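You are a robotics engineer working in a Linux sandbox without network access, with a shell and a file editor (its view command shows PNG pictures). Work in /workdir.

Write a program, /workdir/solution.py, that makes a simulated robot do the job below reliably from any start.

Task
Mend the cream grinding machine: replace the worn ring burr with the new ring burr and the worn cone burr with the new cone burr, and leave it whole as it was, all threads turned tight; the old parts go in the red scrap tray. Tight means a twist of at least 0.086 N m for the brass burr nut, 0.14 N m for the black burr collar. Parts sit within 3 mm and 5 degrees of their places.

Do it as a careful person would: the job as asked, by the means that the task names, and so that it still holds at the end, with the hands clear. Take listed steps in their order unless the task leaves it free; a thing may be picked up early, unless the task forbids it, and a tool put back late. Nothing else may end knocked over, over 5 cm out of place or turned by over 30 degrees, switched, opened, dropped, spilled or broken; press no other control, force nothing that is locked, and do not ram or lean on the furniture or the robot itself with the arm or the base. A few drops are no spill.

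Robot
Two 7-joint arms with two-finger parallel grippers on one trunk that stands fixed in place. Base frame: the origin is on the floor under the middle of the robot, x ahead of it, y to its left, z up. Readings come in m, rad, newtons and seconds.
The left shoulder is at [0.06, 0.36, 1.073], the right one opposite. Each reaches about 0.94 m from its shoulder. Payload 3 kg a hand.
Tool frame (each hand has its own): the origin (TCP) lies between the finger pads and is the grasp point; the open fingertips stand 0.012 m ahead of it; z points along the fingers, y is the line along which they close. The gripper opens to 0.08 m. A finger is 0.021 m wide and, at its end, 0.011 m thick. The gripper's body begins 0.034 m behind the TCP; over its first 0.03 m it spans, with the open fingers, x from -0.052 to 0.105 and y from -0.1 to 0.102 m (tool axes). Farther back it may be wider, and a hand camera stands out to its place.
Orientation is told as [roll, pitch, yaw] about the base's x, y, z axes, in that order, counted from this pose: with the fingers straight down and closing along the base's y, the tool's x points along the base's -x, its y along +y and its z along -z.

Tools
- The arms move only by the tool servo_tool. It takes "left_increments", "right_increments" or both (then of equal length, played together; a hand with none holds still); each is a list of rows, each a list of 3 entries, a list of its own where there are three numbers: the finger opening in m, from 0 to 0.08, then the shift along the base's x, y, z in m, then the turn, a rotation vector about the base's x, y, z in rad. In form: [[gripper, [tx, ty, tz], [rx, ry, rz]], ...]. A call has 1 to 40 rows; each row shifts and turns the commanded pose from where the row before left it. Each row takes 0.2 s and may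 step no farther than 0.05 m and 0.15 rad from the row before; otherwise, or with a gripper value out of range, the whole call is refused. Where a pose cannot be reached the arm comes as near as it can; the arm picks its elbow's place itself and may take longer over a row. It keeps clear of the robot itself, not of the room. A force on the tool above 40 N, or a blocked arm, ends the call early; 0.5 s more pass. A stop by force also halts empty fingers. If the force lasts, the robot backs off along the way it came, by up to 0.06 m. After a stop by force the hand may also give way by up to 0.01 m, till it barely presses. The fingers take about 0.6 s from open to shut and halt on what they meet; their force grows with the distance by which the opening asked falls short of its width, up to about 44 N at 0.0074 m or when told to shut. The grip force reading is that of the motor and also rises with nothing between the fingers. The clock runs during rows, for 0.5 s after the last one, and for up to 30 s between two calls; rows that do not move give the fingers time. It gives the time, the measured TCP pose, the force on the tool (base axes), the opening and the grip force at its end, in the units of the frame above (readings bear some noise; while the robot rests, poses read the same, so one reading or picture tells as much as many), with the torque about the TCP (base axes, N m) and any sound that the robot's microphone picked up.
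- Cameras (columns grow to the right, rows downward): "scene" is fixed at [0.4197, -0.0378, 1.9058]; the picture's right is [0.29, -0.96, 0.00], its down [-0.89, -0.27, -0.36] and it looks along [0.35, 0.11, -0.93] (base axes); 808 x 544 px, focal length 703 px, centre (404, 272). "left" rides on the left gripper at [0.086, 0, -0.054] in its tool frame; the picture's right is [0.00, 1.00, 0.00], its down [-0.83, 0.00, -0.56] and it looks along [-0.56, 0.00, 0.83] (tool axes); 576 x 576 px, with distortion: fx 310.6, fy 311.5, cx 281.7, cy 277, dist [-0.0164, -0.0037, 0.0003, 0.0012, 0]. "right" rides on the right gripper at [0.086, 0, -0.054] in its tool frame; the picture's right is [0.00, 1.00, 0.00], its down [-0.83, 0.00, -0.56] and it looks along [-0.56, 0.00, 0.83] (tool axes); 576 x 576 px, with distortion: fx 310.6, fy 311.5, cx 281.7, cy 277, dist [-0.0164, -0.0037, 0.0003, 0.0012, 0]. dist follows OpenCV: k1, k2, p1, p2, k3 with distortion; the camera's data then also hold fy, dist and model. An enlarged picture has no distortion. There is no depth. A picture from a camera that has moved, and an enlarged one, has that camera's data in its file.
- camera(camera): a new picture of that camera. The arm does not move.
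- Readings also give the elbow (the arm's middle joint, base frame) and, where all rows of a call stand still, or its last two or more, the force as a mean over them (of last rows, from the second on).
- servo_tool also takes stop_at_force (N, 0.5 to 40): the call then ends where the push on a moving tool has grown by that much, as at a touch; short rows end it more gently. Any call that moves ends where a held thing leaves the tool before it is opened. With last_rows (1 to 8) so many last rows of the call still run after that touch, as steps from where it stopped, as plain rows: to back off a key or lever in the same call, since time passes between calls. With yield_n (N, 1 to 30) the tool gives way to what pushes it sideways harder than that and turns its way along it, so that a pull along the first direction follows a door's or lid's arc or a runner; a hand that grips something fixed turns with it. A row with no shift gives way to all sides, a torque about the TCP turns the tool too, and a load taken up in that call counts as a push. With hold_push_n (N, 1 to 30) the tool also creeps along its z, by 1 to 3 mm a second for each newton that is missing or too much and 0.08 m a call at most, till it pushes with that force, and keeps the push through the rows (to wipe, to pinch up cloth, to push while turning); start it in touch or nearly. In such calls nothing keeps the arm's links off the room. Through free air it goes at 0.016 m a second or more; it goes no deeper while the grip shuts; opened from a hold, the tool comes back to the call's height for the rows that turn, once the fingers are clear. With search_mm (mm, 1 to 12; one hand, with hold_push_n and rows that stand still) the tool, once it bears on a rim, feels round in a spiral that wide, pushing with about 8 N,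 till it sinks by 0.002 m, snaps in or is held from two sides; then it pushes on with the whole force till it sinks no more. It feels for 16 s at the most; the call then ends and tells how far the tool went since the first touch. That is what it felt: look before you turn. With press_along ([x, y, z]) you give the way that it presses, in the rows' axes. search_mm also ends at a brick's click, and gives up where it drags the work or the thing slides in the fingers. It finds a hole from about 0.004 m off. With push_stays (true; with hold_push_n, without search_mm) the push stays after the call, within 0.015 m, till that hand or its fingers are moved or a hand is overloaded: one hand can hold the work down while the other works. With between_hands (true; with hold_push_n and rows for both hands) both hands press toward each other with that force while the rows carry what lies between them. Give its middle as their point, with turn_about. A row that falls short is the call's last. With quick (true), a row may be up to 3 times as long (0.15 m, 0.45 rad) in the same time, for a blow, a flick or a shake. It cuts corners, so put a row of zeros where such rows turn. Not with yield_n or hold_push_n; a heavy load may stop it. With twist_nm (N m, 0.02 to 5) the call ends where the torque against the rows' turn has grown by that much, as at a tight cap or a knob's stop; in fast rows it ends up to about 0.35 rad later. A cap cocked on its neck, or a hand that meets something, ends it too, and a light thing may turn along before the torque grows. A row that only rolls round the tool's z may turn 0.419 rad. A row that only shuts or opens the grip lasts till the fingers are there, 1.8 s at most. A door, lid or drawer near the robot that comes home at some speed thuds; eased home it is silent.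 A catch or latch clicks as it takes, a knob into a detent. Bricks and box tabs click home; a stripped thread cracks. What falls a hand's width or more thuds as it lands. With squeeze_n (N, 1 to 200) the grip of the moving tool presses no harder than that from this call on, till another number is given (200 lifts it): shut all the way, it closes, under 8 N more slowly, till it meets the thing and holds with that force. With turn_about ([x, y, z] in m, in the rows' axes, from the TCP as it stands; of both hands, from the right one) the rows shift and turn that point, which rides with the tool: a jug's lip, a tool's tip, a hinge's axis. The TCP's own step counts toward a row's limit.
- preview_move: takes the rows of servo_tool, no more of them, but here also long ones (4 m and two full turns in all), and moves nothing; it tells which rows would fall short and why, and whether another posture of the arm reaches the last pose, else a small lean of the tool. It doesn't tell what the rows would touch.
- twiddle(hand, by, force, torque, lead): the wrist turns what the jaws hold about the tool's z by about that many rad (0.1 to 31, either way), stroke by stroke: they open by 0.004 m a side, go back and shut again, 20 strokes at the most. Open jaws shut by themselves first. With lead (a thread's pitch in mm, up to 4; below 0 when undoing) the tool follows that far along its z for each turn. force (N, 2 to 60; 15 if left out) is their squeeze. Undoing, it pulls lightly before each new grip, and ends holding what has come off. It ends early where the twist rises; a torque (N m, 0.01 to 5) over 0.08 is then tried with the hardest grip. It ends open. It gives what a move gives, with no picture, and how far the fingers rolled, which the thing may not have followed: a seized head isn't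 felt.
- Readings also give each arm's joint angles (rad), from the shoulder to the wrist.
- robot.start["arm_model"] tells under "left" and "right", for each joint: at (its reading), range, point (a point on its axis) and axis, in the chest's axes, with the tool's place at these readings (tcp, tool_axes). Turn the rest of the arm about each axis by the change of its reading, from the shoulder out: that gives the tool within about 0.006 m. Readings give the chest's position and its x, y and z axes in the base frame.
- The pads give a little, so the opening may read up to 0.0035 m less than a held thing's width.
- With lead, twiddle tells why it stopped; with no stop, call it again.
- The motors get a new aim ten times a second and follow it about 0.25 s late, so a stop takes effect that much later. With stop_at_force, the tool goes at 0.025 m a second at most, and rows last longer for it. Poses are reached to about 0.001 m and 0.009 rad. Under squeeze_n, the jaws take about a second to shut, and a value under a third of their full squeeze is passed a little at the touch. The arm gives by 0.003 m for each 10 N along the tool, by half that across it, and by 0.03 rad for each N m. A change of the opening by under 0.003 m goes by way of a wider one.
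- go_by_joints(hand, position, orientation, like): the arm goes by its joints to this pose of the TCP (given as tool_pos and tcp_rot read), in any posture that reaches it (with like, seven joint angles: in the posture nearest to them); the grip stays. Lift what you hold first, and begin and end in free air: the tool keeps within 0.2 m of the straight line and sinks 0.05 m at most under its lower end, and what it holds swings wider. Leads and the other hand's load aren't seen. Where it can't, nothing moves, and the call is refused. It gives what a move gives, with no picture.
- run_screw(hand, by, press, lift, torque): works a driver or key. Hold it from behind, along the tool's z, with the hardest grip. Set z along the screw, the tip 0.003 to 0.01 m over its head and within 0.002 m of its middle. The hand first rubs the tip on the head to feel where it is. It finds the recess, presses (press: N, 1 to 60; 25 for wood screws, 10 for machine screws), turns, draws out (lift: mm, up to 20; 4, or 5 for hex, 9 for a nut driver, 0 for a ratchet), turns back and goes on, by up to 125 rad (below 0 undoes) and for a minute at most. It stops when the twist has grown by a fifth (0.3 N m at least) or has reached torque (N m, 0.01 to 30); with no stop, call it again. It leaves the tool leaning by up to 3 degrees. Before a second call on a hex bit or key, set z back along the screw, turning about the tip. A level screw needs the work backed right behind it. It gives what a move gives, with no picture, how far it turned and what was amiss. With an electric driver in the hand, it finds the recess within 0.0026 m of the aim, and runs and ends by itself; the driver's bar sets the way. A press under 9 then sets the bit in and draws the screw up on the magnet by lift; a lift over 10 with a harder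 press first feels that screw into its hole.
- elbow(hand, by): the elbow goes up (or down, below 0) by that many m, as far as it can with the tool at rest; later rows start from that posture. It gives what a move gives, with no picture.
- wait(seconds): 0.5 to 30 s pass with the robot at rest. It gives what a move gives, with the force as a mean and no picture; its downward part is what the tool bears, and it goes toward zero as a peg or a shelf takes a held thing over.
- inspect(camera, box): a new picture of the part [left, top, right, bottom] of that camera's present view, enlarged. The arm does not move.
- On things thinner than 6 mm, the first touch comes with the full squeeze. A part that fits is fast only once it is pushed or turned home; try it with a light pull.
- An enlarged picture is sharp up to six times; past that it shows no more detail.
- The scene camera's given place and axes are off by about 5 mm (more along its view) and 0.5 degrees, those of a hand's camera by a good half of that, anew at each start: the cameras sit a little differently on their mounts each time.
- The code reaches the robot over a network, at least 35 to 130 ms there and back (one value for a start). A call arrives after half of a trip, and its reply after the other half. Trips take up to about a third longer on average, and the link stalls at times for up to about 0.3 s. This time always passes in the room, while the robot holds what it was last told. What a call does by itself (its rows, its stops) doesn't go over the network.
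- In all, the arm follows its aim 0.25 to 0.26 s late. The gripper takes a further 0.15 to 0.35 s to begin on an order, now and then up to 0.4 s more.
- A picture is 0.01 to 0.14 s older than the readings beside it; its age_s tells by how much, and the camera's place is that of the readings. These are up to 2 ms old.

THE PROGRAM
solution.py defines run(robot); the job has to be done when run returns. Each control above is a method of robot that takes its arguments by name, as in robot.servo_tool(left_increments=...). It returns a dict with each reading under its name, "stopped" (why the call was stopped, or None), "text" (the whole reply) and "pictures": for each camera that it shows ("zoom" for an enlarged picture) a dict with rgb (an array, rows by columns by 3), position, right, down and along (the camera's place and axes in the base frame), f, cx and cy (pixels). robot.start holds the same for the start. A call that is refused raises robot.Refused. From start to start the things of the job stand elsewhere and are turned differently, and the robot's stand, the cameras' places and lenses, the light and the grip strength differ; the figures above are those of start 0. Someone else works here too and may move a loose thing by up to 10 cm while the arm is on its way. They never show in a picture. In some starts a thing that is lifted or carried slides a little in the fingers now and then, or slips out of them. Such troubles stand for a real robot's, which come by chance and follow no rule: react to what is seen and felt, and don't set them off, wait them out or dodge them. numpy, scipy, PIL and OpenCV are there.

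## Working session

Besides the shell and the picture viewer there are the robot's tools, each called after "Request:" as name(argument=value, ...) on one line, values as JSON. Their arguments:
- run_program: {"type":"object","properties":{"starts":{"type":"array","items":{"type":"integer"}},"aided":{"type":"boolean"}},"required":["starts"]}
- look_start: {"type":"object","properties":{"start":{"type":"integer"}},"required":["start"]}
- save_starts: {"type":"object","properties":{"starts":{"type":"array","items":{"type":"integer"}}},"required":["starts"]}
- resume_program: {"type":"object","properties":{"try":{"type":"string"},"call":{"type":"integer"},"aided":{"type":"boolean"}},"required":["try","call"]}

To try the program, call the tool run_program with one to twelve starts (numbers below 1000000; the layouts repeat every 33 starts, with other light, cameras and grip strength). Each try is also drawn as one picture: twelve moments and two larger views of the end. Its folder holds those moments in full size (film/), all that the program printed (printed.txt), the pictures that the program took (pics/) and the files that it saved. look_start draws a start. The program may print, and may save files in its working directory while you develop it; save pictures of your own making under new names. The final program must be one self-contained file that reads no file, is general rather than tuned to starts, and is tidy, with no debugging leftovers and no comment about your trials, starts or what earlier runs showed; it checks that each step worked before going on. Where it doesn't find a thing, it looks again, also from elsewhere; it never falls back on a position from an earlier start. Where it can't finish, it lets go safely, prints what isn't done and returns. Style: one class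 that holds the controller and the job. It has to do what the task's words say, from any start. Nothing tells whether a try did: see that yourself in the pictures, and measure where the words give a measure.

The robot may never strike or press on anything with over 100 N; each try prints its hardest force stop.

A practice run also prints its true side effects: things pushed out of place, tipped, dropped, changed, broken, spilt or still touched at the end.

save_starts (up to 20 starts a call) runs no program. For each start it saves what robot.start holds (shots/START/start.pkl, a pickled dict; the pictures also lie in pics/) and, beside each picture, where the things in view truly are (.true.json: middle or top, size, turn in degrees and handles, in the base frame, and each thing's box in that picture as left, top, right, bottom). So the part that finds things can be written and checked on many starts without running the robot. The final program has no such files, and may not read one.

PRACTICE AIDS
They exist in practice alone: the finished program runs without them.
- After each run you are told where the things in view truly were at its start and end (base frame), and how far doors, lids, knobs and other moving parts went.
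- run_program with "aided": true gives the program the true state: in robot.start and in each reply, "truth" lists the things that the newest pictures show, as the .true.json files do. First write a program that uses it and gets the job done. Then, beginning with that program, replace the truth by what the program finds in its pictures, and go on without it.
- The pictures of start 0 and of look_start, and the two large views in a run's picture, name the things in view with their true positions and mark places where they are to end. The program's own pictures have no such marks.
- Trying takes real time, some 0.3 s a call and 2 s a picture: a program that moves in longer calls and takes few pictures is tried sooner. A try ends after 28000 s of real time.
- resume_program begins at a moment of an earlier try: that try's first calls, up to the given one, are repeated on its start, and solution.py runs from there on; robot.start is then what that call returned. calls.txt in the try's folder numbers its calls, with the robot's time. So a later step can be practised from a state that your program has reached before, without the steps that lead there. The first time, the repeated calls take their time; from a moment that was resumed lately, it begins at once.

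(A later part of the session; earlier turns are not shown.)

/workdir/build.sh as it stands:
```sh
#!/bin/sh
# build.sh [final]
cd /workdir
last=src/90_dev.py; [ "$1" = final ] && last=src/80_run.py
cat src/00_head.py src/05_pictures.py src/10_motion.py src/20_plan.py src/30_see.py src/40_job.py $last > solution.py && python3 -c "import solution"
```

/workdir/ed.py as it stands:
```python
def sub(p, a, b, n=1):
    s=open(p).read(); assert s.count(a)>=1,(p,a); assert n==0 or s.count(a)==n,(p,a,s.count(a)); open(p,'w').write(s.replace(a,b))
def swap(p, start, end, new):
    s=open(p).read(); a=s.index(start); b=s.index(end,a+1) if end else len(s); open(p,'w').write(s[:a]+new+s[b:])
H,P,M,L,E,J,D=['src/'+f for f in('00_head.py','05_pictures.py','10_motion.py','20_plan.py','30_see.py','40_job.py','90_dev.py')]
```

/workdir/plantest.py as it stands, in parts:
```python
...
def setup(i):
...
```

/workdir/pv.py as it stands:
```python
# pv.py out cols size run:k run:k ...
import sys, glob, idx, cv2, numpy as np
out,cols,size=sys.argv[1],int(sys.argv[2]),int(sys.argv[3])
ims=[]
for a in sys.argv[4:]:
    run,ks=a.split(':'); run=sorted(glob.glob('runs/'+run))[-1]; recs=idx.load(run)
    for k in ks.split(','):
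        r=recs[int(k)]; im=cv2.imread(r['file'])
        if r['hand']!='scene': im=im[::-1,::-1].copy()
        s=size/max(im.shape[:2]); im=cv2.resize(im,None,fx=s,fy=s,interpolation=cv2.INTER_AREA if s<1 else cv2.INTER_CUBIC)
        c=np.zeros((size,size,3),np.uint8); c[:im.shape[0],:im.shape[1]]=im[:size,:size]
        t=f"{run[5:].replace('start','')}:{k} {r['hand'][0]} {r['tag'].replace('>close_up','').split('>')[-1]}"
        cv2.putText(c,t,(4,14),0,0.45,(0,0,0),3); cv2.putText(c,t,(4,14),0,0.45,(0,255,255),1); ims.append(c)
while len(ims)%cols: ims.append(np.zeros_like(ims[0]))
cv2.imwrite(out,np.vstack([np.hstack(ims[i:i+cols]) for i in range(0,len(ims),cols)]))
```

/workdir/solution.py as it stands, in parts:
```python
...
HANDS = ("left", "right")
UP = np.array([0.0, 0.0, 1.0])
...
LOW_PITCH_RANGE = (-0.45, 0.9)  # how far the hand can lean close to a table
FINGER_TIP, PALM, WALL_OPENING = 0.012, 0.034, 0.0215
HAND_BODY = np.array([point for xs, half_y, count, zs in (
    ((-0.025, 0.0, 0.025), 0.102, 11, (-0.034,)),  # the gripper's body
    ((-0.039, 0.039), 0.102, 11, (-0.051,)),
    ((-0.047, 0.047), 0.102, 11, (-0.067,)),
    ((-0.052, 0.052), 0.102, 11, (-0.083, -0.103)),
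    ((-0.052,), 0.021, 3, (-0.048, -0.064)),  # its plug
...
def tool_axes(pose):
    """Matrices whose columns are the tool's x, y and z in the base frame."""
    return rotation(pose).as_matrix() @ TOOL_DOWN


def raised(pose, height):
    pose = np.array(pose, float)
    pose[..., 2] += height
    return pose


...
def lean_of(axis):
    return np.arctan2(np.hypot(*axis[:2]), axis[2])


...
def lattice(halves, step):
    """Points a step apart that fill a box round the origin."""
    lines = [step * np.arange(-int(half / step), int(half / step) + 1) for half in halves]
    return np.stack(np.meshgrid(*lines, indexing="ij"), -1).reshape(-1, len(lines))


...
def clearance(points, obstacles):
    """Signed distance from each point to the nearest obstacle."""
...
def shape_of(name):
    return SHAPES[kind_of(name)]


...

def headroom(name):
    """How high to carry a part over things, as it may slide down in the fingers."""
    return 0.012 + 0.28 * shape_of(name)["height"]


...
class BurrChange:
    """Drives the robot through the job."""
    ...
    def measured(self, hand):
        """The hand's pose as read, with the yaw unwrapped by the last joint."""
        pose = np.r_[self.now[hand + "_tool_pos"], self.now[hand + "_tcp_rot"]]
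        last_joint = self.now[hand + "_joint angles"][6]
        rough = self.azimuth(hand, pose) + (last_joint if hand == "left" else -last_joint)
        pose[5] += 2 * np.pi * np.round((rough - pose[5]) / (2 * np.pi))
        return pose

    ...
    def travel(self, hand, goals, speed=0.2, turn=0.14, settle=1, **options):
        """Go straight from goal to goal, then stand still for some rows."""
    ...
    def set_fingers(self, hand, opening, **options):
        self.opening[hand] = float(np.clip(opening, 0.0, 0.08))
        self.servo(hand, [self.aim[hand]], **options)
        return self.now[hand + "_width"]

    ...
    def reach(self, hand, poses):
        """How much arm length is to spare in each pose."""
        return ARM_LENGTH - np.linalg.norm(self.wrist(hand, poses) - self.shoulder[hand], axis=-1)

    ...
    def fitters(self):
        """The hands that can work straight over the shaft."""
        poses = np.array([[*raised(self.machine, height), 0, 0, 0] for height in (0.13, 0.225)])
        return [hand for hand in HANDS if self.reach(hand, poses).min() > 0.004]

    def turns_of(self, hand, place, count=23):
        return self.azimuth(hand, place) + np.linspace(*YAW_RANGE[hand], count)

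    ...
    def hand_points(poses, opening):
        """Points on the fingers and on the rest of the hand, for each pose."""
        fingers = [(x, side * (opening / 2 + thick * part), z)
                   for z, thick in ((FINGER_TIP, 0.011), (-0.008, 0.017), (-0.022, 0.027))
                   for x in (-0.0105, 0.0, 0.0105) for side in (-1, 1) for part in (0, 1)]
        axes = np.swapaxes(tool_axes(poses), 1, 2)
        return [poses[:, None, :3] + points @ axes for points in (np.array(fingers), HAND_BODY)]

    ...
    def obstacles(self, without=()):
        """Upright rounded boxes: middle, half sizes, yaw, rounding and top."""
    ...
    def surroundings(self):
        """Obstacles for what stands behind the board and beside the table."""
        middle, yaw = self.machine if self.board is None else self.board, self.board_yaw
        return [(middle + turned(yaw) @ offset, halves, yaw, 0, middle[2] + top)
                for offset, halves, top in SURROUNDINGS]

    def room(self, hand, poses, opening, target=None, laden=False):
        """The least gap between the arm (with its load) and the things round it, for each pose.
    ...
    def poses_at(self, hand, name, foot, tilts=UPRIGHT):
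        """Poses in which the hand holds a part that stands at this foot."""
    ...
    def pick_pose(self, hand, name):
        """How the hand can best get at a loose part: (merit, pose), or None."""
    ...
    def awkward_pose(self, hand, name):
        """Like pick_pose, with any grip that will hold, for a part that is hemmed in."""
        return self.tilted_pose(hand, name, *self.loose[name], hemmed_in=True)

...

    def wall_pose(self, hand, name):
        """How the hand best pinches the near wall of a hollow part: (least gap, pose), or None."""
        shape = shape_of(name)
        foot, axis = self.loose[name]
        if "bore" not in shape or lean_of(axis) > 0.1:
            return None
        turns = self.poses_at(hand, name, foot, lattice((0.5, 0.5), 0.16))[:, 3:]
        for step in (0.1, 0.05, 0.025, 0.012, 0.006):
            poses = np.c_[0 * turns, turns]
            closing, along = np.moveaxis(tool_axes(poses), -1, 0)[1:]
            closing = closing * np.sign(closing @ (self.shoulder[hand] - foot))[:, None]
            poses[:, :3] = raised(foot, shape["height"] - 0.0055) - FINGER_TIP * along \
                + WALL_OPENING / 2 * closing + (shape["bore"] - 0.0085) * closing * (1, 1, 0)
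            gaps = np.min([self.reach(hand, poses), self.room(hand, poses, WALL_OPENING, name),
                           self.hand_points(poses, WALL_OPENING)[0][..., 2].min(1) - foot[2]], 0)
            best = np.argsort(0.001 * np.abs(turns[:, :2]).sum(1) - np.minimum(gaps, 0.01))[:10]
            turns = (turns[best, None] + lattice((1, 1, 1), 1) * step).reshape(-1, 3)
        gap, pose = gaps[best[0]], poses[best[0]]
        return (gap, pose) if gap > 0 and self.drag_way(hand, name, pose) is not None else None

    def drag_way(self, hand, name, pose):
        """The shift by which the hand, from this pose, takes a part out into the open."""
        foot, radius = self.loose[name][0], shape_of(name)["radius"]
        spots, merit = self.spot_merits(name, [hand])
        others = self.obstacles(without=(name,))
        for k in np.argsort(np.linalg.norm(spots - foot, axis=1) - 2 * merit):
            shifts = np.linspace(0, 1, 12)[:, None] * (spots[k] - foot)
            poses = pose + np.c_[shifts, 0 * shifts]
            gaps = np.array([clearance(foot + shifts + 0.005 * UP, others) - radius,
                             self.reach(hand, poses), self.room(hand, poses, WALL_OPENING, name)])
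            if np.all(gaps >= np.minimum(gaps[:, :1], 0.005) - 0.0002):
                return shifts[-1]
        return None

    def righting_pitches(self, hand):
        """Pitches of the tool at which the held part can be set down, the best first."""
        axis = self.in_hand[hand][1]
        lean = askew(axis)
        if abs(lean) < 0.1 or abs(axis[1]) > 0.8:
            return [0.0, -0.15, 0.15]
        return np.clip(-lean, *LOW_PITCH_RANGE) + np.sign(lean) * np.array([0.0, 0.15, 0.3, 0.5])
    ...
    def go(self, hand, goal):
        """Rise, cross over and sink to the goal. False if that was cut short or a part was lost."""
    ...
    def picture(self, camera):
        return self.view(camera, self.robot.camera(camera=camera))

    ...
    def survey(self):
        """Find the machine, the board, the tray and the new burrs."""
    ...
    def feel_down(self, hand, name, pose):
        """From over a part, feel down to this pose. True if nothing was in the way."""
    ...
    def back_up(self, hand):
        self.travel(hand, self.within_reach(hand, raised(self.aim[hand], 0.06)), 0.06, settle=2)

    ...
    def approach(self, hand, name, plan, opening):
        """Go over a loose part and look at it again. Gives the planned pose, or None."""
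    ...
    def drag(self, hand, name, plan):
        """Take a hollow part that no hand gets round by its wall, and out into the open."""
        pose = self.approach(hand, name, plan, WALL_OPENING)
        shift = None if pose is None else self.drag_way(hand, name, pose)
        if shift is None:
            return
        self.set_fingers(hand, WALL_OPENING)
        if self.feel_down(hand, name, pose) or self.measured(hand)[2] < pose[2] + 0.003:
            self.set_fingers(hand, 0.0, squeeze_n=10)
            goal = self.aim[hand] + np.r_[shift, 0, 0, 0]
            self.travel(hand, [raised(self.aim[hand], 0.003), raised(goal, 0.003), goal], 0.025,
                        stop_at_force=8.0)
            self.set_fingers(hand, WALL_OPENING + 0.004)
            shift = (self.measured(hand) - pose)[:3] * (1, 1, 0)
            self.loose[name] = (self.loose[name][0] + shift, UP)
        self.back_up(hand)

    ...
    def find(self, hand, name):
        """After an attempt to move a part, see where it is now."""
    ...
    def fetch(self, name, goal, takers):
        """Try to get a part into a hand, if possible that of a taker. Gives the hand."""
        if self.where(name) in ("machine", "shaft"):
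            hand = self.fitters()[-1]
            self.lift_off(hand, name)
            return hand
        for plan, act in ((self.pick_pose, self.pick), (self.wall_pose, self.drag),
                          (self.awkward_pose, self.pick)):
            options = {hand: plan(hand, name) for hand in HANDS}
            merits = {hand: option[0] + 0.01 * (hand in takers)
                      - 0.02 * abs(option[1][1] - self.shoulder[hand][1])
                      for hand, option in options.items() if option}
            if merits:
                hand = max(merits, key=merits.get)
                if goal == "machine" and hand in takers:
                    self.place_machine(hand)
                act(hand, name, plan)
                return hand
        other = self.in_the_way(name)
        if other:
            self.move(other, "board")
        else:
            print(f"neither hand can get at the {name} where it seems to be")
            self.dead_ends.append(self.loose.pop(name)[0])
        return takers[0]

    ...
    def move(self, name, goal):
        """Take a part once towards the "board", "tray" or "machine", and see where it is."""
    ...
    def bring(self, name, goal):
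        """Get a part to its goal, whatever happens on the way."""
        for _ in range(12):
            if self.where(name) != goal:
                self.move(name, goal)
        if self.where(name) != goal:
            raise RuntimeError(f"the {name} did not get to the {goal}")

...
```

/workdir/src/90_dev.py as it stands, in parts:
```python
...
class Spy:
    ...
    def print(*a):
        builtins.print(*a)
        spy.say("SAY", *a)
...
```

```bash
cd /workdir && cat > x28.py <<'EOF'
from ed import *
sub(H,'FINGER_TIP, PALM, WALL_OPENING = 0.012, 0.034, 0.0215','FINGER_TIP, PALM = 0.012, 0.034')
sub(H,'''def headroom(name):''','''def pinch_gape(name):
    """The opening with which the fingertips go round a part's wall, or else round its top."""
    return 0.0215 if "bore" in shape_of(name) else 0.03


def headroom(name):''')
swap(L,'    def wall_pose(self, hand, name):','    def drag_way(self','''    def wall_pose(self, hand, name):
        """How the hand best pinches the near wall of a hollow part: (least gap, pose), or None."""
        shape, foot = shape_of(name), self.loose[name][0]

        def offset(_, closing):
            closing = closing * np.sign(closing @ (self.shoulder[hand] - foot))[:, None]
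            return closing * (pinch_gape(name) / 2 + (shape["bore"] - 0.0085) * (1 - UP))

        return self.pinch_pose(hand, name, 0.5, offset) if "bore" in shape else None

    def top_pose(self, hand, name):
        """How the fingertips' lower corners best pinch a small part: (least gap, pose), or None."""
        def offset(across, _):
            return across * 0.006 * np.clip(across[:, 2:] / 0.3, -1, 1)

        small = 2 * shape_of(name)["radius"] < 0.035
        return self.pinch_pose(hand, name, 0.85, offset) if small else None

    def pinch_pose(self, hand, name, tilt, offset):
        """The roomiest pose with the fingertips just under a part's top, to drag it from.

        They are off its axis by offset(the tool's x, the tool's y)."""
        foot, axis = self.loose[name]
        if lean_of(axis) > 0.1:
            return None
        aim, opening = raised(foot, shape_of(name)["height"] - 0.0055), pinch_gape(name)
        turns = self.poses_at(hand, name, foot, lattice((tilt, tilt), 0.16))[:, 3:]
        low, high = self.turns_of(hand, foot, 2)
        for step in (0.1, 0.05, 0.025, 0.012, 0.006):
            turns = np.clip(turns, (-1, -1, low - 0.2), (1, 1, high + 0.2))
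            across, closing, along = np.moveaxis(tool_axes(np.c_[0 * turns, turns]), -1, 0)
            poses = np.c_[aim - FINGER_TIP * along + offset(across, closing), turns]
            gaps = np.min([self.reach(hand, poses), self.room(hand, poses, opening, name),
                           self.hand_points(poses, opening)[0][..., 2].min(1) - foot[2],
                           0.1 * (0.55 - np.abs(closing[:, 2]))], 0)
            best = np.argsort(0.001 * np.abs(turns[:, :2]).sum(1) - np.minimum(gaps, 0.01))[:10]
            turns = (turns[best, None] + lattice((1, 1, 1), 1) * step).reshape(-1, 3)
        gap, pose = gaps[best[0]], poses[best[0]]
        return (gap, pose) if gap > 0 and self.drag_way(hand, name, pose) is not None else None

''')
sub(L,'''            gaps = np.array([clearance(foot + shifts + 0.005 * UP, others) - radius,
                             self.reach(hand, poses), self.room(hand, poses, WALL_OPENING, name)])''',
'''            gaps = np.array([clearance(foot + shifts + 0.005 * UP, others) - radius,
                             self.room(hand, poses, pinch_gape(name), name),
                             self.reach(hand, poses)])''')
sub(J,'''        """Take a hollow part that no hand gets round by its wall, and out into the open."""
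        pose = self.approach(hand, name, plan, WALL_OPENING)''','''        """Pinch a part that no hand gets round, and take it out into the open."""
        pose = self.approach(hand, name, plan, pinch_gape(name))''')
sub(J,'self.set_fingers(hand, WALL_OPENING)\n','self.set_fingers(hand, pinch_gape(name))\n')
sub(J,'self.set_fingers(hand, WALL_OPENING + 0.004)','self.set_fingers(hand, pinch_gape(name) + 0.004)')
sub(J,'(self.awkward_pose, self.pick)):','(self.awkward_pose, self.pick), (self.top_pose, self.drag)):')
EOF
python3 x28.py && sh build.sh && grep -n WALL_OPENING solution.py
cat > map6.py <<'EOF'
import sys,time,numpy as np,solution as S,plantest
lay=int(sys.argv[1]); name=sys.argv[2]
j=plantest.setup(lay); j.fitted=[]
print(lay,j.machine,name,'dy from .10 to -.10; P pick, A awkward, number: pinch margin')
t0=time.time()
for dx in (0.15,0.125,0.10,0.075):
    row=''
    for dy in np.arange(0.10,-0.101,-0.025):
        foot=j.machine+(dx,dy,0); j.loose={name:(foot,S.UP)}
        if any(j.pick_pose(h,name) for h in S.HANDS): row+='    P'; continue
        if any(j.awkward_pose(h,name) for h in S.HANDS): row+='    A'; continue
        o=[x for x in (j.top_pose(h,name) for h in S.HANDS) if x]
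        row+='%5.0f'%(1000*max(x[0] for x in o)) if o else '    .'
    print(dx,row,flush=True)
print(time.time()-t0)
EOF
python3 - <<'EOF'
import plantest
for i in range(33):
    j=plantest.setup(i); print(i,j.machine[:2].round(3),(j.loose['new cone'][0]-j.machine)[:2].round(3),(j.loose['new ring'][0]-j.machine)[:2].round(3),j.fitters())
EOF
```

```text
0 [0.763 0.06 ] [-0.108  0.133] [0.06  0.225] ['left']
1 [0.713 0.01 ] [-0.137  0.118] [0.014 0.141] ['left', 'right']
2 [0.763 0.06 ] [-0.114  0.206] [-0.007  0.096] ['left']
3 [ 0.763 -0.04 ] [-0.013  0.144] [-0.071  0.244] ['right']
4 [ 0.763 -0.04 ] [-0.019  0.251] [0.062 0.204] ['right']
5 [ 0.713 -0.09 ] [0.046 0.111] [0.1   0.203] ['left', 'right']
6 [ 0.763 -0.04 ] [0.07  0.107] [-0.031  0.253] ['right']
7 [0.713 0.01 ] [-0.013  0.247] [0.123 0.162] ['left', 'right']
8 [0.713 0.01 ] [-0.107  0.147] [-0.051  0.201] ['left', 'right']
9 [ 0.763 -0.04 ] [-0.091  0.169] [-0.026  0.196] ['right']
10 [ 0.713 -0.04 ] [0.052 0.19 ] [0.072 0.257] ['left', 'right']
11 [ 0.713 -0.09 ] [-0.117  0.165] [-0.025  0.239] ['left', 'right']
12 [0.713 0.06 ] [-0.045  0.185] [-0.14   0.179] ['left', 'right']
13 [ 0.763 -0.04 ] [-0.132  0.087] [-0.011  0.235] ['right']
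14 [0.713 0.01 ] [-0.084  0.167] [0.131 0.121] ['left', 'right']
15 [0.713 0.01 ] [-0.025 -0.09 ] [-0.066  0.155] ['left', 'right']
16 [0.713 0.01 ] [-0.103  0.097] [-0.018  0.236] ['left', 'right']
17 [0.713 0.01 ] [-0.102  0.192] [0.118 0.104] ['left', 'right']
18 [0.763 0.01 ] [-0.003  0.247] [-0.042  0.143] ['left', 'right']
19 [0.763 0.06 ] [-0.084  0.13 ] [-0.034  0.24 ] ['left']
20 [ 0.713 -0.04 ] [0.118 0.157] [0.02  0.147] ['left', 'right']
21 [0.713 0.01 ] [-0.126  0.05 ] [ 0.106 -0.002] ['left', 'right']
22 [0.713 0.01 ] [0.135 0.195] [-0.02   0.256] ['left', 'right']
23 [0.763 0.01 ] [0.027 0.223] [0.028 0.117] ['left', 'right']
24 [0.763 0.01 ] [0.032 0.225] [-0.09   0.158] ['left', 'right']
25 [0.713 0.06 ] [-0.105  0.162] [0.094 0.113] ['left', 'right']
26 [0.713 0.01 ] [0.076 0.229] [0.032 0.117] ['left', 'right']
27 [0.713 0.01 ] [-0.048  0.104] [-0.077  0.244] ['left', 'right']
28 [0.713 0.01 ] [-0.121  0.11 ] [0.055 0.114] ['left', 'right']
29 [0.713 0.01 ] [-0.11   0.127] [0.021 0.234] ['left', 'right']
30 [ 0.763 -0.04 ] [0.036 0.265] [0.077 0.146] ['right']
31 [0.713 0.06 ] [-0.057  0.192] [0.02  0.244] ['left', 'right']
32 [ 0.763 -0.04 ] [0.043 0.101] [0.036 0.217] ['right']
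```

```bash
cd /workdir && export OMP_NUM_THREADS=1; (timeout 500 python3 map6.py 32 'new cone' > b1.txt 2>&1) & (cd /workdir; OMP_NUM_THREADS=1 timeout 500 python3 map6.py 17 'new cone' > b2.txt 2>&1); wait; cat /workdir/b1.txt /workdir/b2.txt
```

```text
32 [ 0.763 -0.04   0.752] new cone dy from .10 to -.10; P pick, A awkward, number: pinch margin
0.15     0    .    .    .    .    .    .    .    A
0.125     9    4    .    .    .    .    .    9    P
0.1     P   10    4    .    .    .    9    A    P
0.075     P    P    .    .    .    .    .    P    P
122.61241054534912
17 [0.713 0.01  0.752] new cone dy from .10 to -.10; P pick, A awkward, number: pinch margin
0.15     P    P    A    7    2    .    A    P    P
0.125     P    P    P    P    5    3    P    P    P
0.1     P    P    P    6    .    .    A    P    P
0.075     P    P    6    .    .    .    2    P    P
121.21969079971313
```

```bash
cd /workdir && cat > x29.py <<'EOF'
import sys,time,numpy as np,solution as S,plantest
from solution import *
j=plantest.setup(32); j.fitted=[]; name='new cone'
foot=j.machine+(0.112,0.049,0); j.loose={name:(foot,S.UP)}
j.drag_way=lambda *a:0
src=open('solution.py').read()
import inspect,textwrap
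code=textwrap.dedent(inspect.getsource(S.BurrChange.pinch_pose)).replace('if gap > 0 ','if gap > -0.02 ')
exec(code,S.__dict__); S.BurrChange.pinch_pose=S.pinch_pose
g,p=j.top_pose('left',name); print(g,p,tool_axes(p))
poses=p[None]; hand='left'; self=j
fingers, body = self.hand_points(poses, 0.03)
others = self.obstacles(without=(name,)) + self.surroundings()
print('reach',j.reach(hand,p),'fing',clearance(fingers,others).min(),'body',clearance(body,others).min(),HAND_BODY[clearance(body,others).argmin()],body[0,clearance(body,others).argmin()]-j.machine,'bodyz',body[...,2].min()-j.machine[2],HAND_BODY[body[0,:,2].argmin()],'tips',fingers[...,2].min()-foot[2])
wrist = self.wrist(hand, poses)[:, None]
elbow = self.shoulder[hand] + (wrist - self.shoulder[hand]) * 0.4 + 0.04 * UP
hinge = np.cross(elbow - wrist, tool_axes(poses)[:, None, :, 2])
hinge /= np.linalg.norm(hinge, axis=-1, keepdims=True)
bone = wrist + (elbow - wrist) * np.linspace(0, 0.6, 5)[:, None]
forearm = np.hstack([bone + hinge * side for side in (-0.07, 0.0, 0.07)])
print('forearm',clearance(forearm, others).min(1) - 0.06, forearm[..., 2].min(1) - self.machine[2] - 0.06, wrist-j.machine)
EOF
python3 x29.py; grep -h "survey" runs/037_start560/log.txt | tail -1 | cut -c1-400; head -c 600 runs/043_start560/log.txt
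```

```text
-0.0005263973874586325 [ 0.87   0.011  0.783  0.505 -0.59  -1.861] [[ 0.238  0.916  0.324]
 [ 0.796  0.007 -0.605]
 [-0.556  0.402 -0.727]]
reach -0.0005263973874586325 fing 0.009167824270676257 body -0.0004514296116562219 [-0.039 -0.102 -0.051] [-0.013  0.051  0.048] bodyz 0.00037561301407229575 [ 0.025 -0.102 -0.034] tips 0.005543978038463404
forearm [0.044] [0.048] [[[-0.043  0.168  0.152]]]
  #1 PIC 0 scene scene survey>find_machine>picture
  #2 PIC 1 right right survey>find_machine>picture cpu3.2
  #3 PIC 2 left left survey>find_machine>picture cpu1.8
  #4 PIC 3 scene zoom survey>find_machine>close_up cpu2.2
      locate ['collar', 'hopper'] (0.005, 0.008, 0.001) foot [ 0.7764 -0.0344  0.7508] moved [-0.6  1.6  0.8] lean 0.0 seen 0.96 [('bean hopper', [0.763, -0.04, 0.923], 0.892, 0)]
  #5 9.8 calibrate>go>go r n5 p[0.6001, -0.3641, 1.2724] e[0.2, 0.3, -0.4] r[0.0, 0.0, 0.0] F[-0.24, -0.11, 0.57] T-0.02 E[0.13, -0.36, 1.39] w0.0802 g0.0  
  #6 12.2 survey>calibrate>go l n9 p[0.7grep: runs/037_start560/log.txt: No such file or directory
```

```bash
cd /workdir && cat > x30.py <<'EOF'
from ed import *
sub(H,'FINGER_TIP, PALM = 0.012, 0.034','FINGER_TIP, PALM = 0.012, 0.034\nSLACK = 0.002  # by which the hand and the things round it are taken larger than they are')
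sub(L,'''            gaps = np.min([self.reach(hand, poses), self.room(hand, poses, opening, name),
                           self.hand_points(poses, opening)[0][..., 2].min(1) - foot[2],
                           0.1 * (0.55 - np.abs(closing[:, 2]))], 0)''','''            gaps = np.min([self.reach(hand, poses), self.room(hand, poses, opening, name) + SLACK,
                           self.hand_points(poses, opening)[0][..., 2].min(1) - foot[2],
                           0.1 * (0.55 - np.abs(closing[:, 2]))], 0)''')
sub(J,'''            if np.linalg.norm(moved) < 0.005 and np.linalg.norm(tilted) < 0.1 \\
                    and min(self.room(hand, pose, opening, name)[0], self.reach(hand, pose)) > 0:''','''            if np.linalg.norm(moved) < 0.005 and np.linalg.norm(tilted) < 0.1 \\
                    and self.room(hand, pose, opening, name) > -SLACK and self.reach(hand, pose) > 0:''')
EOF
python3 x30.py && sh build.sh && cat > tr.py <<'EOF'


def plant(self, name, target):
    """Carry the part to the target in a pinch."""
    here = self.loose[name]
    self.loose[name] = (target, UP)
    options = {h: self.top_pose(h, name) for h in HANDS}
    options = {h: o for h, o in options.items() if o}
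    if not options:
        print("PLANT no pose")
        self.loose[name] = here
        return False
    hand = max(options, key=lambda h: options[h][0])
    end = options[hand][1]
    out = end + np.r_[self.drag_way(hand, name, end), 0, 0, 0]
    self.loose[name] = here
    begin = end + np.r_[(here[0] - target)[:2], 0, 0, 0, 0]
    way = np.vstack([np.linspace(begin, out, 5), np.linspace(out, end, 4)])
    print("PLANT", hand, options[hand], out, self.room(hand, way, 0.03, name), self.reach(hand, way))
    if self.room(hand, way, 0.03, name).min() < -0.002 or self.reach(hand, way).min() < 0:
        return False
    self.set_fingers(hand, 0.03)
    self.go(hand, raised(begin, 0.06))
    if self.feel_down(hand, name, begin):
        self.set_fingers(hand, 0.0, squeeze_n=10)
        self.picture(hand)
        d = self.aim[hand] - begin
        self.travel(hand, [raised(begin + d, 0.003), raised(out + d, 0.003), raised(end + d, 0.003), end + d], 0.025, stop_at_force=8.0)
        self.picture(hand)
        self.set_fingers(hand, 0.034)
        self.loose[name] = (here[0] + (self.measured(hand) - begin)[:3] * (1, 1, 0), UP)
    self.back_up(hand)
    self.blocked = []
    self.find(hand, name)
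    print("PLANTED", self.loose[name][0] - self.machine, self.loose[name][1])
    return True


def mend(self):
    self.survey()
    self.bring("hopper", "board")
    self.bring("collar", "board")
    name = "new cone"
    keep = self.bare_board
    self.bare_board = lambda n, g: (lambda s, gaps: (s[s[:, 1] > self.machine[1] + 0.28], gaps[s[:, 1] > self.machine[1] + 0.28]))(*keep(n, g))
    self.move("new ring", "board")
    self.bare_board = keep
    for dx, dy in TARGETS:
        if not plant(self, name, self.machine + (dx, dy, 0)):
            continue
        for _ in range(4):
            before = self.loose[name][0]
            self.move(name, "board")
            print("MOVED", before - self.machine, self.loose[name][0] - self.machine, self.loose[name][1])
            if self.loose[name][0][1] - self.machine[1] > 0.1 and self.loose[name][1][2] > 0.99:
                break


BurrChange.mend = mend
TARGETS = [(0.11, 0.07), (0.112, 0.049), (0.095, 0.04)]
EOF
cat tr.py >> solution.py; python3 -c "import solution"
```

```text
(no output)
```

Request:
run_program(starts=[32], aided=true)

```text
start 32: the program ran to its end; ended at 362 s after 196 calls; force stops 0; side effects: none; picture: runs/044_start32/film.png
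truly, at the start (base frame, m): new cone burr middle [0.806, 0.061, 0.764], turned 150.0 degrees; new ring burr middle [0.799, 0.177, 0.764], turned -113.0 degrees; bean hopper middle [0.763, -0.04, 0.923], turned -90.0 degrees; black burr collar middle [0.763, -0.04, 0.885], turned -90.0 degrees; walnut hopper lid middle [0.763, -0.04, 0.955], turned -90.0 degrees; scrap top [0.858, -0.285, 0.756], turned -90.0 degrees
truly, at the end (base frame, m): new cone burr middle [0.661, 0.104, 0.764], turned -113.0 degrees; new ring burr middle [0.76, 0.248, 0.764], turned -108.0 degrees; bean hopper middle [0.699, -0.208, 0.783], turned -85.0 degrees; brass burr nut middle [0.763, -0.04, 0.899], turned -90.0 degrees; black burr collar middle [0.674, -0.339, 0.771], turned -81.0 degrees; walnut hopper lid middle [0.699, -0.208, 0.815], turned -85.0 degrees; worn ring burr middle [0.763, -0.04, 0.876], turned -90.0 degrees; worn cone burr middle [0.763, -0.04, 0.879], turned -90.0 degrees; scrap top [0.858, -0.285, 0.756], turned -90.0 degrees
PLANT left (np.float64(0.008833746071132964), array([ 0.8694,  0.0346,  0.7823, -0.368 ,  0.863 ,  1.5396])) [ 0.7911  0.1084  0.7823 -0.368   0.863   1.5396] [0.0078 0.0078 0.0078 0.0078 0.0078 0.0078 0.0078 0.0078 0.0071] [0.0805 0.0856 0.0905 0.0954 0.1    0.1    0.0701 0.0397 0.0088]
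PLANTED [0.0465 0.0871 0.0045] [-0.4698  0.323   0.8216]
MOVED [0.0465 0.0871 0.0045] [-0.0527  0.1455  0.0002] [0. 0. 1.]
PLANT left (np.float64(0.0005230298409455436), array([ 0.8699,  0.011 ,  0.7824,  0.53  , -0.542 , -1.8861])) [ 0.8015  0.1177  0.7824  0.53   -0.542  -1.8861] [-0.0015 -0.0015 -0.0038 -0.01   -0.0015 -0.0015 -0.0015 -0.0015 -0.0015] [0.1805 0.1591 0.1375 0.1157 0.0937 0.0937 0.0637 0.0326 0.0005]
PLANT left (np.float64(0.0025954870026914847), array([ 0.8543,  0.0045,  0.7823, -0.48  ,  0.753 ,  1.2332])) [ 0.791   0.1082  0.7823 -0.48    0.753   1.2332] [0.0009 0.0009 0.0009 0.0009 0.0009 0.0009 0.0009 0.0009 0.0006] [0.1675 0.1478 0.1279 0.108  0.088  0.088  0.0607 0.0323 0.0027]
PLANTED [-0.0418  0.135  -0.0001] [0. 0. 1.]
MOVED [-0.0418  0.135  -0.0001] [-0.1025  0.1446  0.0002] [0. 0. 1.]
not done: the worn ring to the tray, the worn cone to the tray, the new cone to the machine, the new ring to the machine, the collar to the machine, the hopper to the machine
```

```bash
cd /workdir && grep -n "PLANT" runs/044_start32/log.txt | cut -c1-60; n=$(grep -n "PLANT left" runs/044_start32/log.txt | head -1 | cut -d: -f1); sed -n "$n,+26p" runs/044_start32/log.txt | cut -c1-260; n=$(grep -n "PLANT left" runs/044_start32/log.txt | tail -1 | cut -d: -f1); sed -n "$n,+22p" runs/044_start32/log.txt | cut -c1-260
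```

```text
213:SAY PLANT left (np.float64(0.008833746071132964), array(
236:SAY PLANTED [0.0465 0.0871 0.0045] [-0.4698  0.323   0.8
281:SAY PLANT left (np.float64(0.0005230298409455436), array
282:SAY PLANT left (np.float64(0.0025954870026914847), array
303:SAY PLANTED [-0.0418  0.135  -0.0001] [0. 0. 1.]
SAY PLANT left (np.float64(0.008833746071132964), array([ 0.8694,  0.0346,  0.7823, -0.368 ,  0.863 ,  1.5396])) [ 0.7911  0.1084  0.7823 -0.368   0.863   1.5396] [0.0078 0.0078 0.0078 0.0078 0.0078 0.0078 0.0078 0.0078 0.0071] [0.0805 0.0856 0.0905 0.0954 0.1
  #126 219.4 mend>plant>set_fingers l n1 p[0.7604, 0.2496, 0.8371] e[0.7, 0.6, 1.9] r[-0.004, 0.0, -0.206] F[-0.08, -0.25, 0.06] T0.02 E[0.33, 0.32, 1.24] w0.0305 g0.0   cpu5.1
  #127 223.8 mend>plant>go l n19 p[0.8024, 0.0652, 0.8431] e[1.2, -0.9, 0.8] r[-0.363, 0.857, 1.545] F[-0.16, -0.24, 0.04] T0.02 E[0.36, 0.31, 1.19] w0.0305 g0.3  
  #128 224.8 plant>feel_down>home_in l n2 p[0.8024, 0.0652, 0.843] e[1.2, -0.9, 0.7] r[-0.363, 0.857, 1.545] F[0.07, -0.04, -0.23] T-0.03 E[0.36, 0.31, 1.19] w0.0305 g0.0  
  #129 225.8 feel_down>home_in>trim l n2 p[0.8008, 0.0664, 0.8427] e[0.6, -0.3, 1.0] r[-0.377, 0.868, 1.534] F[0.0, 0.6, 0.2] T0.0 E[0.36, 0.32, 1.19] w0.0305 g0.0  
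  #130 226.8 feel_down>home_in>trim l n2 p[0.8007, 0.0659, 0.8421] e[0.3, -0.6, 0.7] r[-0.365, 0.857, 1.543] F[-0.7, 0.0, -0.1] T0.02 E[0.36, 0.32, 1.19] w0.0305 g0.0  
  #131 229.2 plant>feel_down>feel l n9 p[0.8002, 0.0661, 0.7976] e[-0.2, -0.4, -0.0] r[-0.365, 0.857, 1.543] F[0.1, 0.2, 0.5] T0.0 E[0.37, 0.31, 1.16] w0.0305 g0.1 {'stop_at_force': 4.0} 
  #132 230.2 plant>feel_down>trim l n2 p[0.8009, 0.0662, 0.7986] e[-0.3, -0.3, 0.5] r[-0.363, 0.866, 1.543] F[-0.6, -0.7, -0.1] T0.03 E[0.37, 0.32, 1.16] w0.0305 g0.1  
  #133 231.6 plant>feel_down>feel l n4 p[0.8007, 0.0662, 0.7824] e[-0.5, -0.3, 0.7] r[-0.363, 0.868, 1.545] F[0.2, 0.5, 0.3] T0.0 E[0.37, 0.31, 1.15] w0.0305 g0.1 {'stop_at_force': 4.0} 
  #134 233.4 mend>plant>set_fingers l n1 p[0.8009, 0.0667, 0.7825] e[-0.3, 0.2, 0.8] r[-0.367, 0.868, 1.541] F[0.02, 0.07, 0.48] T-0.04 E[0.38, 0.31, 1.15] w0.0124 g1.3 {'squeeze_n': 10} 
  #135 PIC 33 left left mend>plant>picture
  #136 234.3 _run_code>mend>plant l n34 p[0.8008, 0.0666, 0.7819] e[-68.7, 31.5, 0.2] r[-0.37, 0.867, 1.539] F[0.1, 0.0, 1.2] T0.05 E[0.38, 0.31, 1.15] w0.0 g29.8 {'stop_at_force': 8.0} stopped in row 1 (left hand): the force on the tool changed by as much as 
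  #137 PIC 34 left left mend>plant>picture
  #138 235.6 mend>plant>set_fingers l n1 p[0.8015, 0.067, 0.7824] e[0.7, 0.3, 0.7] r[-0.37, 0.867, 1.539] F[-0.15, 0.04, -0.05] T-0.02 E[0.38, 0.31, 1.15] w0.034 g0.1  
  #139 237.6 mend>plant>back_up l n7 p[0.8009, 0.0659, 0.842] e[0.1, -0.8, 0.3] r[-0.37, 0.867, 1.539] F[0.26, 0.14, -0.13] T-0.02 E[0.36, 0.32, 1.19] w0.034 g0.1  
  #140 PIC 35 left zoom find>look_at>close_up
      locate ['cone'] (0.004, 0.002, 0.05) foot [0.8122 0.0561 0.7522] moved [ 6.5 -6.1  0.1] lean 0.6 seen 0.32 [('new cone burr', [0.81, 0.049, 0.764], 0.752, 0)]
    -> has_colour ['new cone'] True
      locate ['cone'] (0.002, 0.002, 0.09) foot [0.8101 0.047  0.7564] moved [ 0.3  0.3 -0.6] lean 34.8 seen 0.74 [('new cone burr', [0.81, 0.049, 0.764], 0.752, 0)]
    -> has_colour ['new cone'] True
    -> has_colour ['new cone'] True
    -> is_mistaken ['new cone'] False
    -> look_at ['left', 'new cone'] True
SAY PLANTED [0.0465 0.0871 0.0045] [-0.4698  0.323   0.8216]
BEGIN pick left new cone awkward_pose
  #141 249.4 pick>approach>set_fingers l n1 p[0.8009, 0.0658, 0.8419] e[0.1, -0.9, 0.2] r[-0.37, 0.867, 1.539] F[0.22, 0.0, -0.28] T-0.01 E[0.36, 0.32, 1.19] w0.0503 g0.1   cpu11.0
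  #142 261.7 pick>approach>go l n40 p[0.8032, 0.0575, 0.839] e[0.4, 0.5, 0.3] r[0.196, -0.506, -1.416] F[-0.3, 0.2, -0.4] T-0.03 E[0.37, 0.33, 1.18] w0.0503 g0.1   cpu3.5
SAY PLANT left (np.float64(0.0025954870026914847), array([ 0.8543,  0.0045,  0.7823, -0.48  ,  0.753 ,  1.2332])) [ 0.791   0.1082  0.7823 -0.48    0.753   1.2332] [0.0009 0.0009 0.0009 0.0009 0.0009 0.0009 0.0009 0.0009 0.0006] [0.1675 0.1478 0.1279 0.108  0.
  #163 309.7 mend>plant>set_fingers l n1 p[0.7061, 0.1075, 0.838] e[-1.2, 0.9, -0.8] r[0.0, -0.452, -0.422] F[-0.04, 0.06, -0.2] T0.01 E[0.29, 0.25, 1.27] w0.0296 g0.1   cpu9.4
  #164 314.3 mend>plant>go l n20 p[0.7067, 0.1094, 0.8424] e[0.1, -0.5, 0.1] r[-0.476, 0.751, 1.241] F[0.15, 0.18, 0.03] T0.0 E[0.31, 0.29, 1.27] w0.0296 g0.1  
  #165 315.3 plant>feel_down>home_in l n2 p[0.7068, 0.1095, 0.8423] e[0.2, -0.4, 0.0] r[-0.476, 0.751, 1.24] F[0.05, -0.11, 0.21] T-0.04 E[0.31, 0.29, 1.27] w0.0296 g0.0  
  #166 317.7 plant>feel_down>feel l n9 p[0.7081, 0.109, 0.7991] e[1.5, -0.9, 0.8] r[-0.476, 0.751, 1.24] F[0.1, 0.1, -0.2] T0.01 E[0.33, 0.29, 1.24] w0.0296 g0.0 {'stop_at_force': 4.0} 
  #167 318.7 plant>feel_down>trim l n2 p[0.7065, 0.1099, 0.7981] e[1.1, -0.8, 0.5] r[-0.476, 0.751, 1.24] F[0.8, 0.9, -0.3] T0.01 E[0.33, 0.29, 1.24] w0.0296 g0.1  
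  #168 320.1 plant>feel_down>feel l n4 p[0.7058, 0.1102, 0.7817] e[0.4, -0.5, -0.1] r[-0.476, 0.751, 1.24] F[-0.6, -0.6, 0.4] T0.02 E[0.34, 0.29, 1.23] w0.0296 g0.0 {'stop_at_force': 4.0} 
  #169 321.1 plant>feel_down>trim l n2 p[0.7064, 0.1099, 0.7817] e[0.4, -0.6, -0.6] r[-0.489, 0.756, 1.222] F[-0.4, 1.1, -0.4] T-0.01 E[0.34, 0.29, 1.23] w0.0296 g0.1  
  #170 322.1 plant>feel_down>trim l n2 p[0.7067, 0.1097, 0.7822] e[0.5, -0.8, -0.4] r[-0.487, 0.754, 1.222] F[0.9, -0.2, 0.0] T0.03 E[0.34, 0.29, 1.23] w0.0296 g0.0  
  #171 323.5 mend>plant>set_fingers l n1 p[0.7066, 0.1102, 0.7837] e[0.4, -0.3, 1.1] r[-0.485, 0.756, 1.231] F[-0.44, -0.13, 1.33] T0.02 E[0.34, 0.29, 1.23] w0.0213 g8.1 {'squeeze_n': 10} 
  #172 PIC 40 left left mend>plant>picture
  #173 325.0 _run_code>mend>plant l n40 p[0.7152, 0.11, 0.7856] e[-131.1, 92.5, -0.0] r[-0.48, 0.758, 1.233] F[-0.6, 0.0, 1.5] T0.01 E[0.34, 0.29, 1.23] w0.0144 g9.3 {'stop_at_force': 8.0} stopped in row 5 (left hand): the held thing left the tool; the command
  #174 PIC 41 left left mend>plant>picture
  #175 326.3 mend>plant>set_fingers l n1 p[0.7149, 0.1097, 0.7852] e[-0.3, -0.3, -0.4] r[-0.481, 0.755, 1.231] F[-0.43, 0.37, 0.9] T0.01 E[0.34, 0.29, 1.23] w0.0336 g0.0  
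  #176 328.3 mend>plant>back_up l n7 p[0.7152, 0.1091, 0.8447] e[0.0, -0.9, -0.9] r[-0.481, 0.755, 1.231] F[0.23, 0.23, 0.08] T0.0 E[0.32, 0.29, 1.26] w0.0336 g0.0  
  #177 PIC 42 left zoom find>look_at>close_up
      locate ['cone'] (0.004, 0.002, 0.05) foot [0.7219 0.0948 0.7512] moved [  2.8 -10.3  -0.8] lean 0.2 seen 0.87 [('new cone burr', [0.722, 0.095, 0.764], 0.752, 0)]
    -> has_colour ['new cone'] True
    -> is_mistaken ['new cone'] False
      locate ['cone'] (0.002, 0.0005, 0.001) foot [0.7218 0.0949 0.7519] moved [-0.1  0.  -0.1] lean 0.0 seen 0.85 [('new cone burr', [0.722, 0.095, 0.764], 0.752, 0)]
    -> look_at ['left', 'new cone'] True
SAY PLANTED [-0.0418  0.135  -0.0001] [0. 0. 1.]
BEGIN pick left new cone pick_pose
```

```bash
cd /workdir && python3 pv.py v.png 3 450 044_start32:33,34,35,40,41,42
```

```text
(no output)
```

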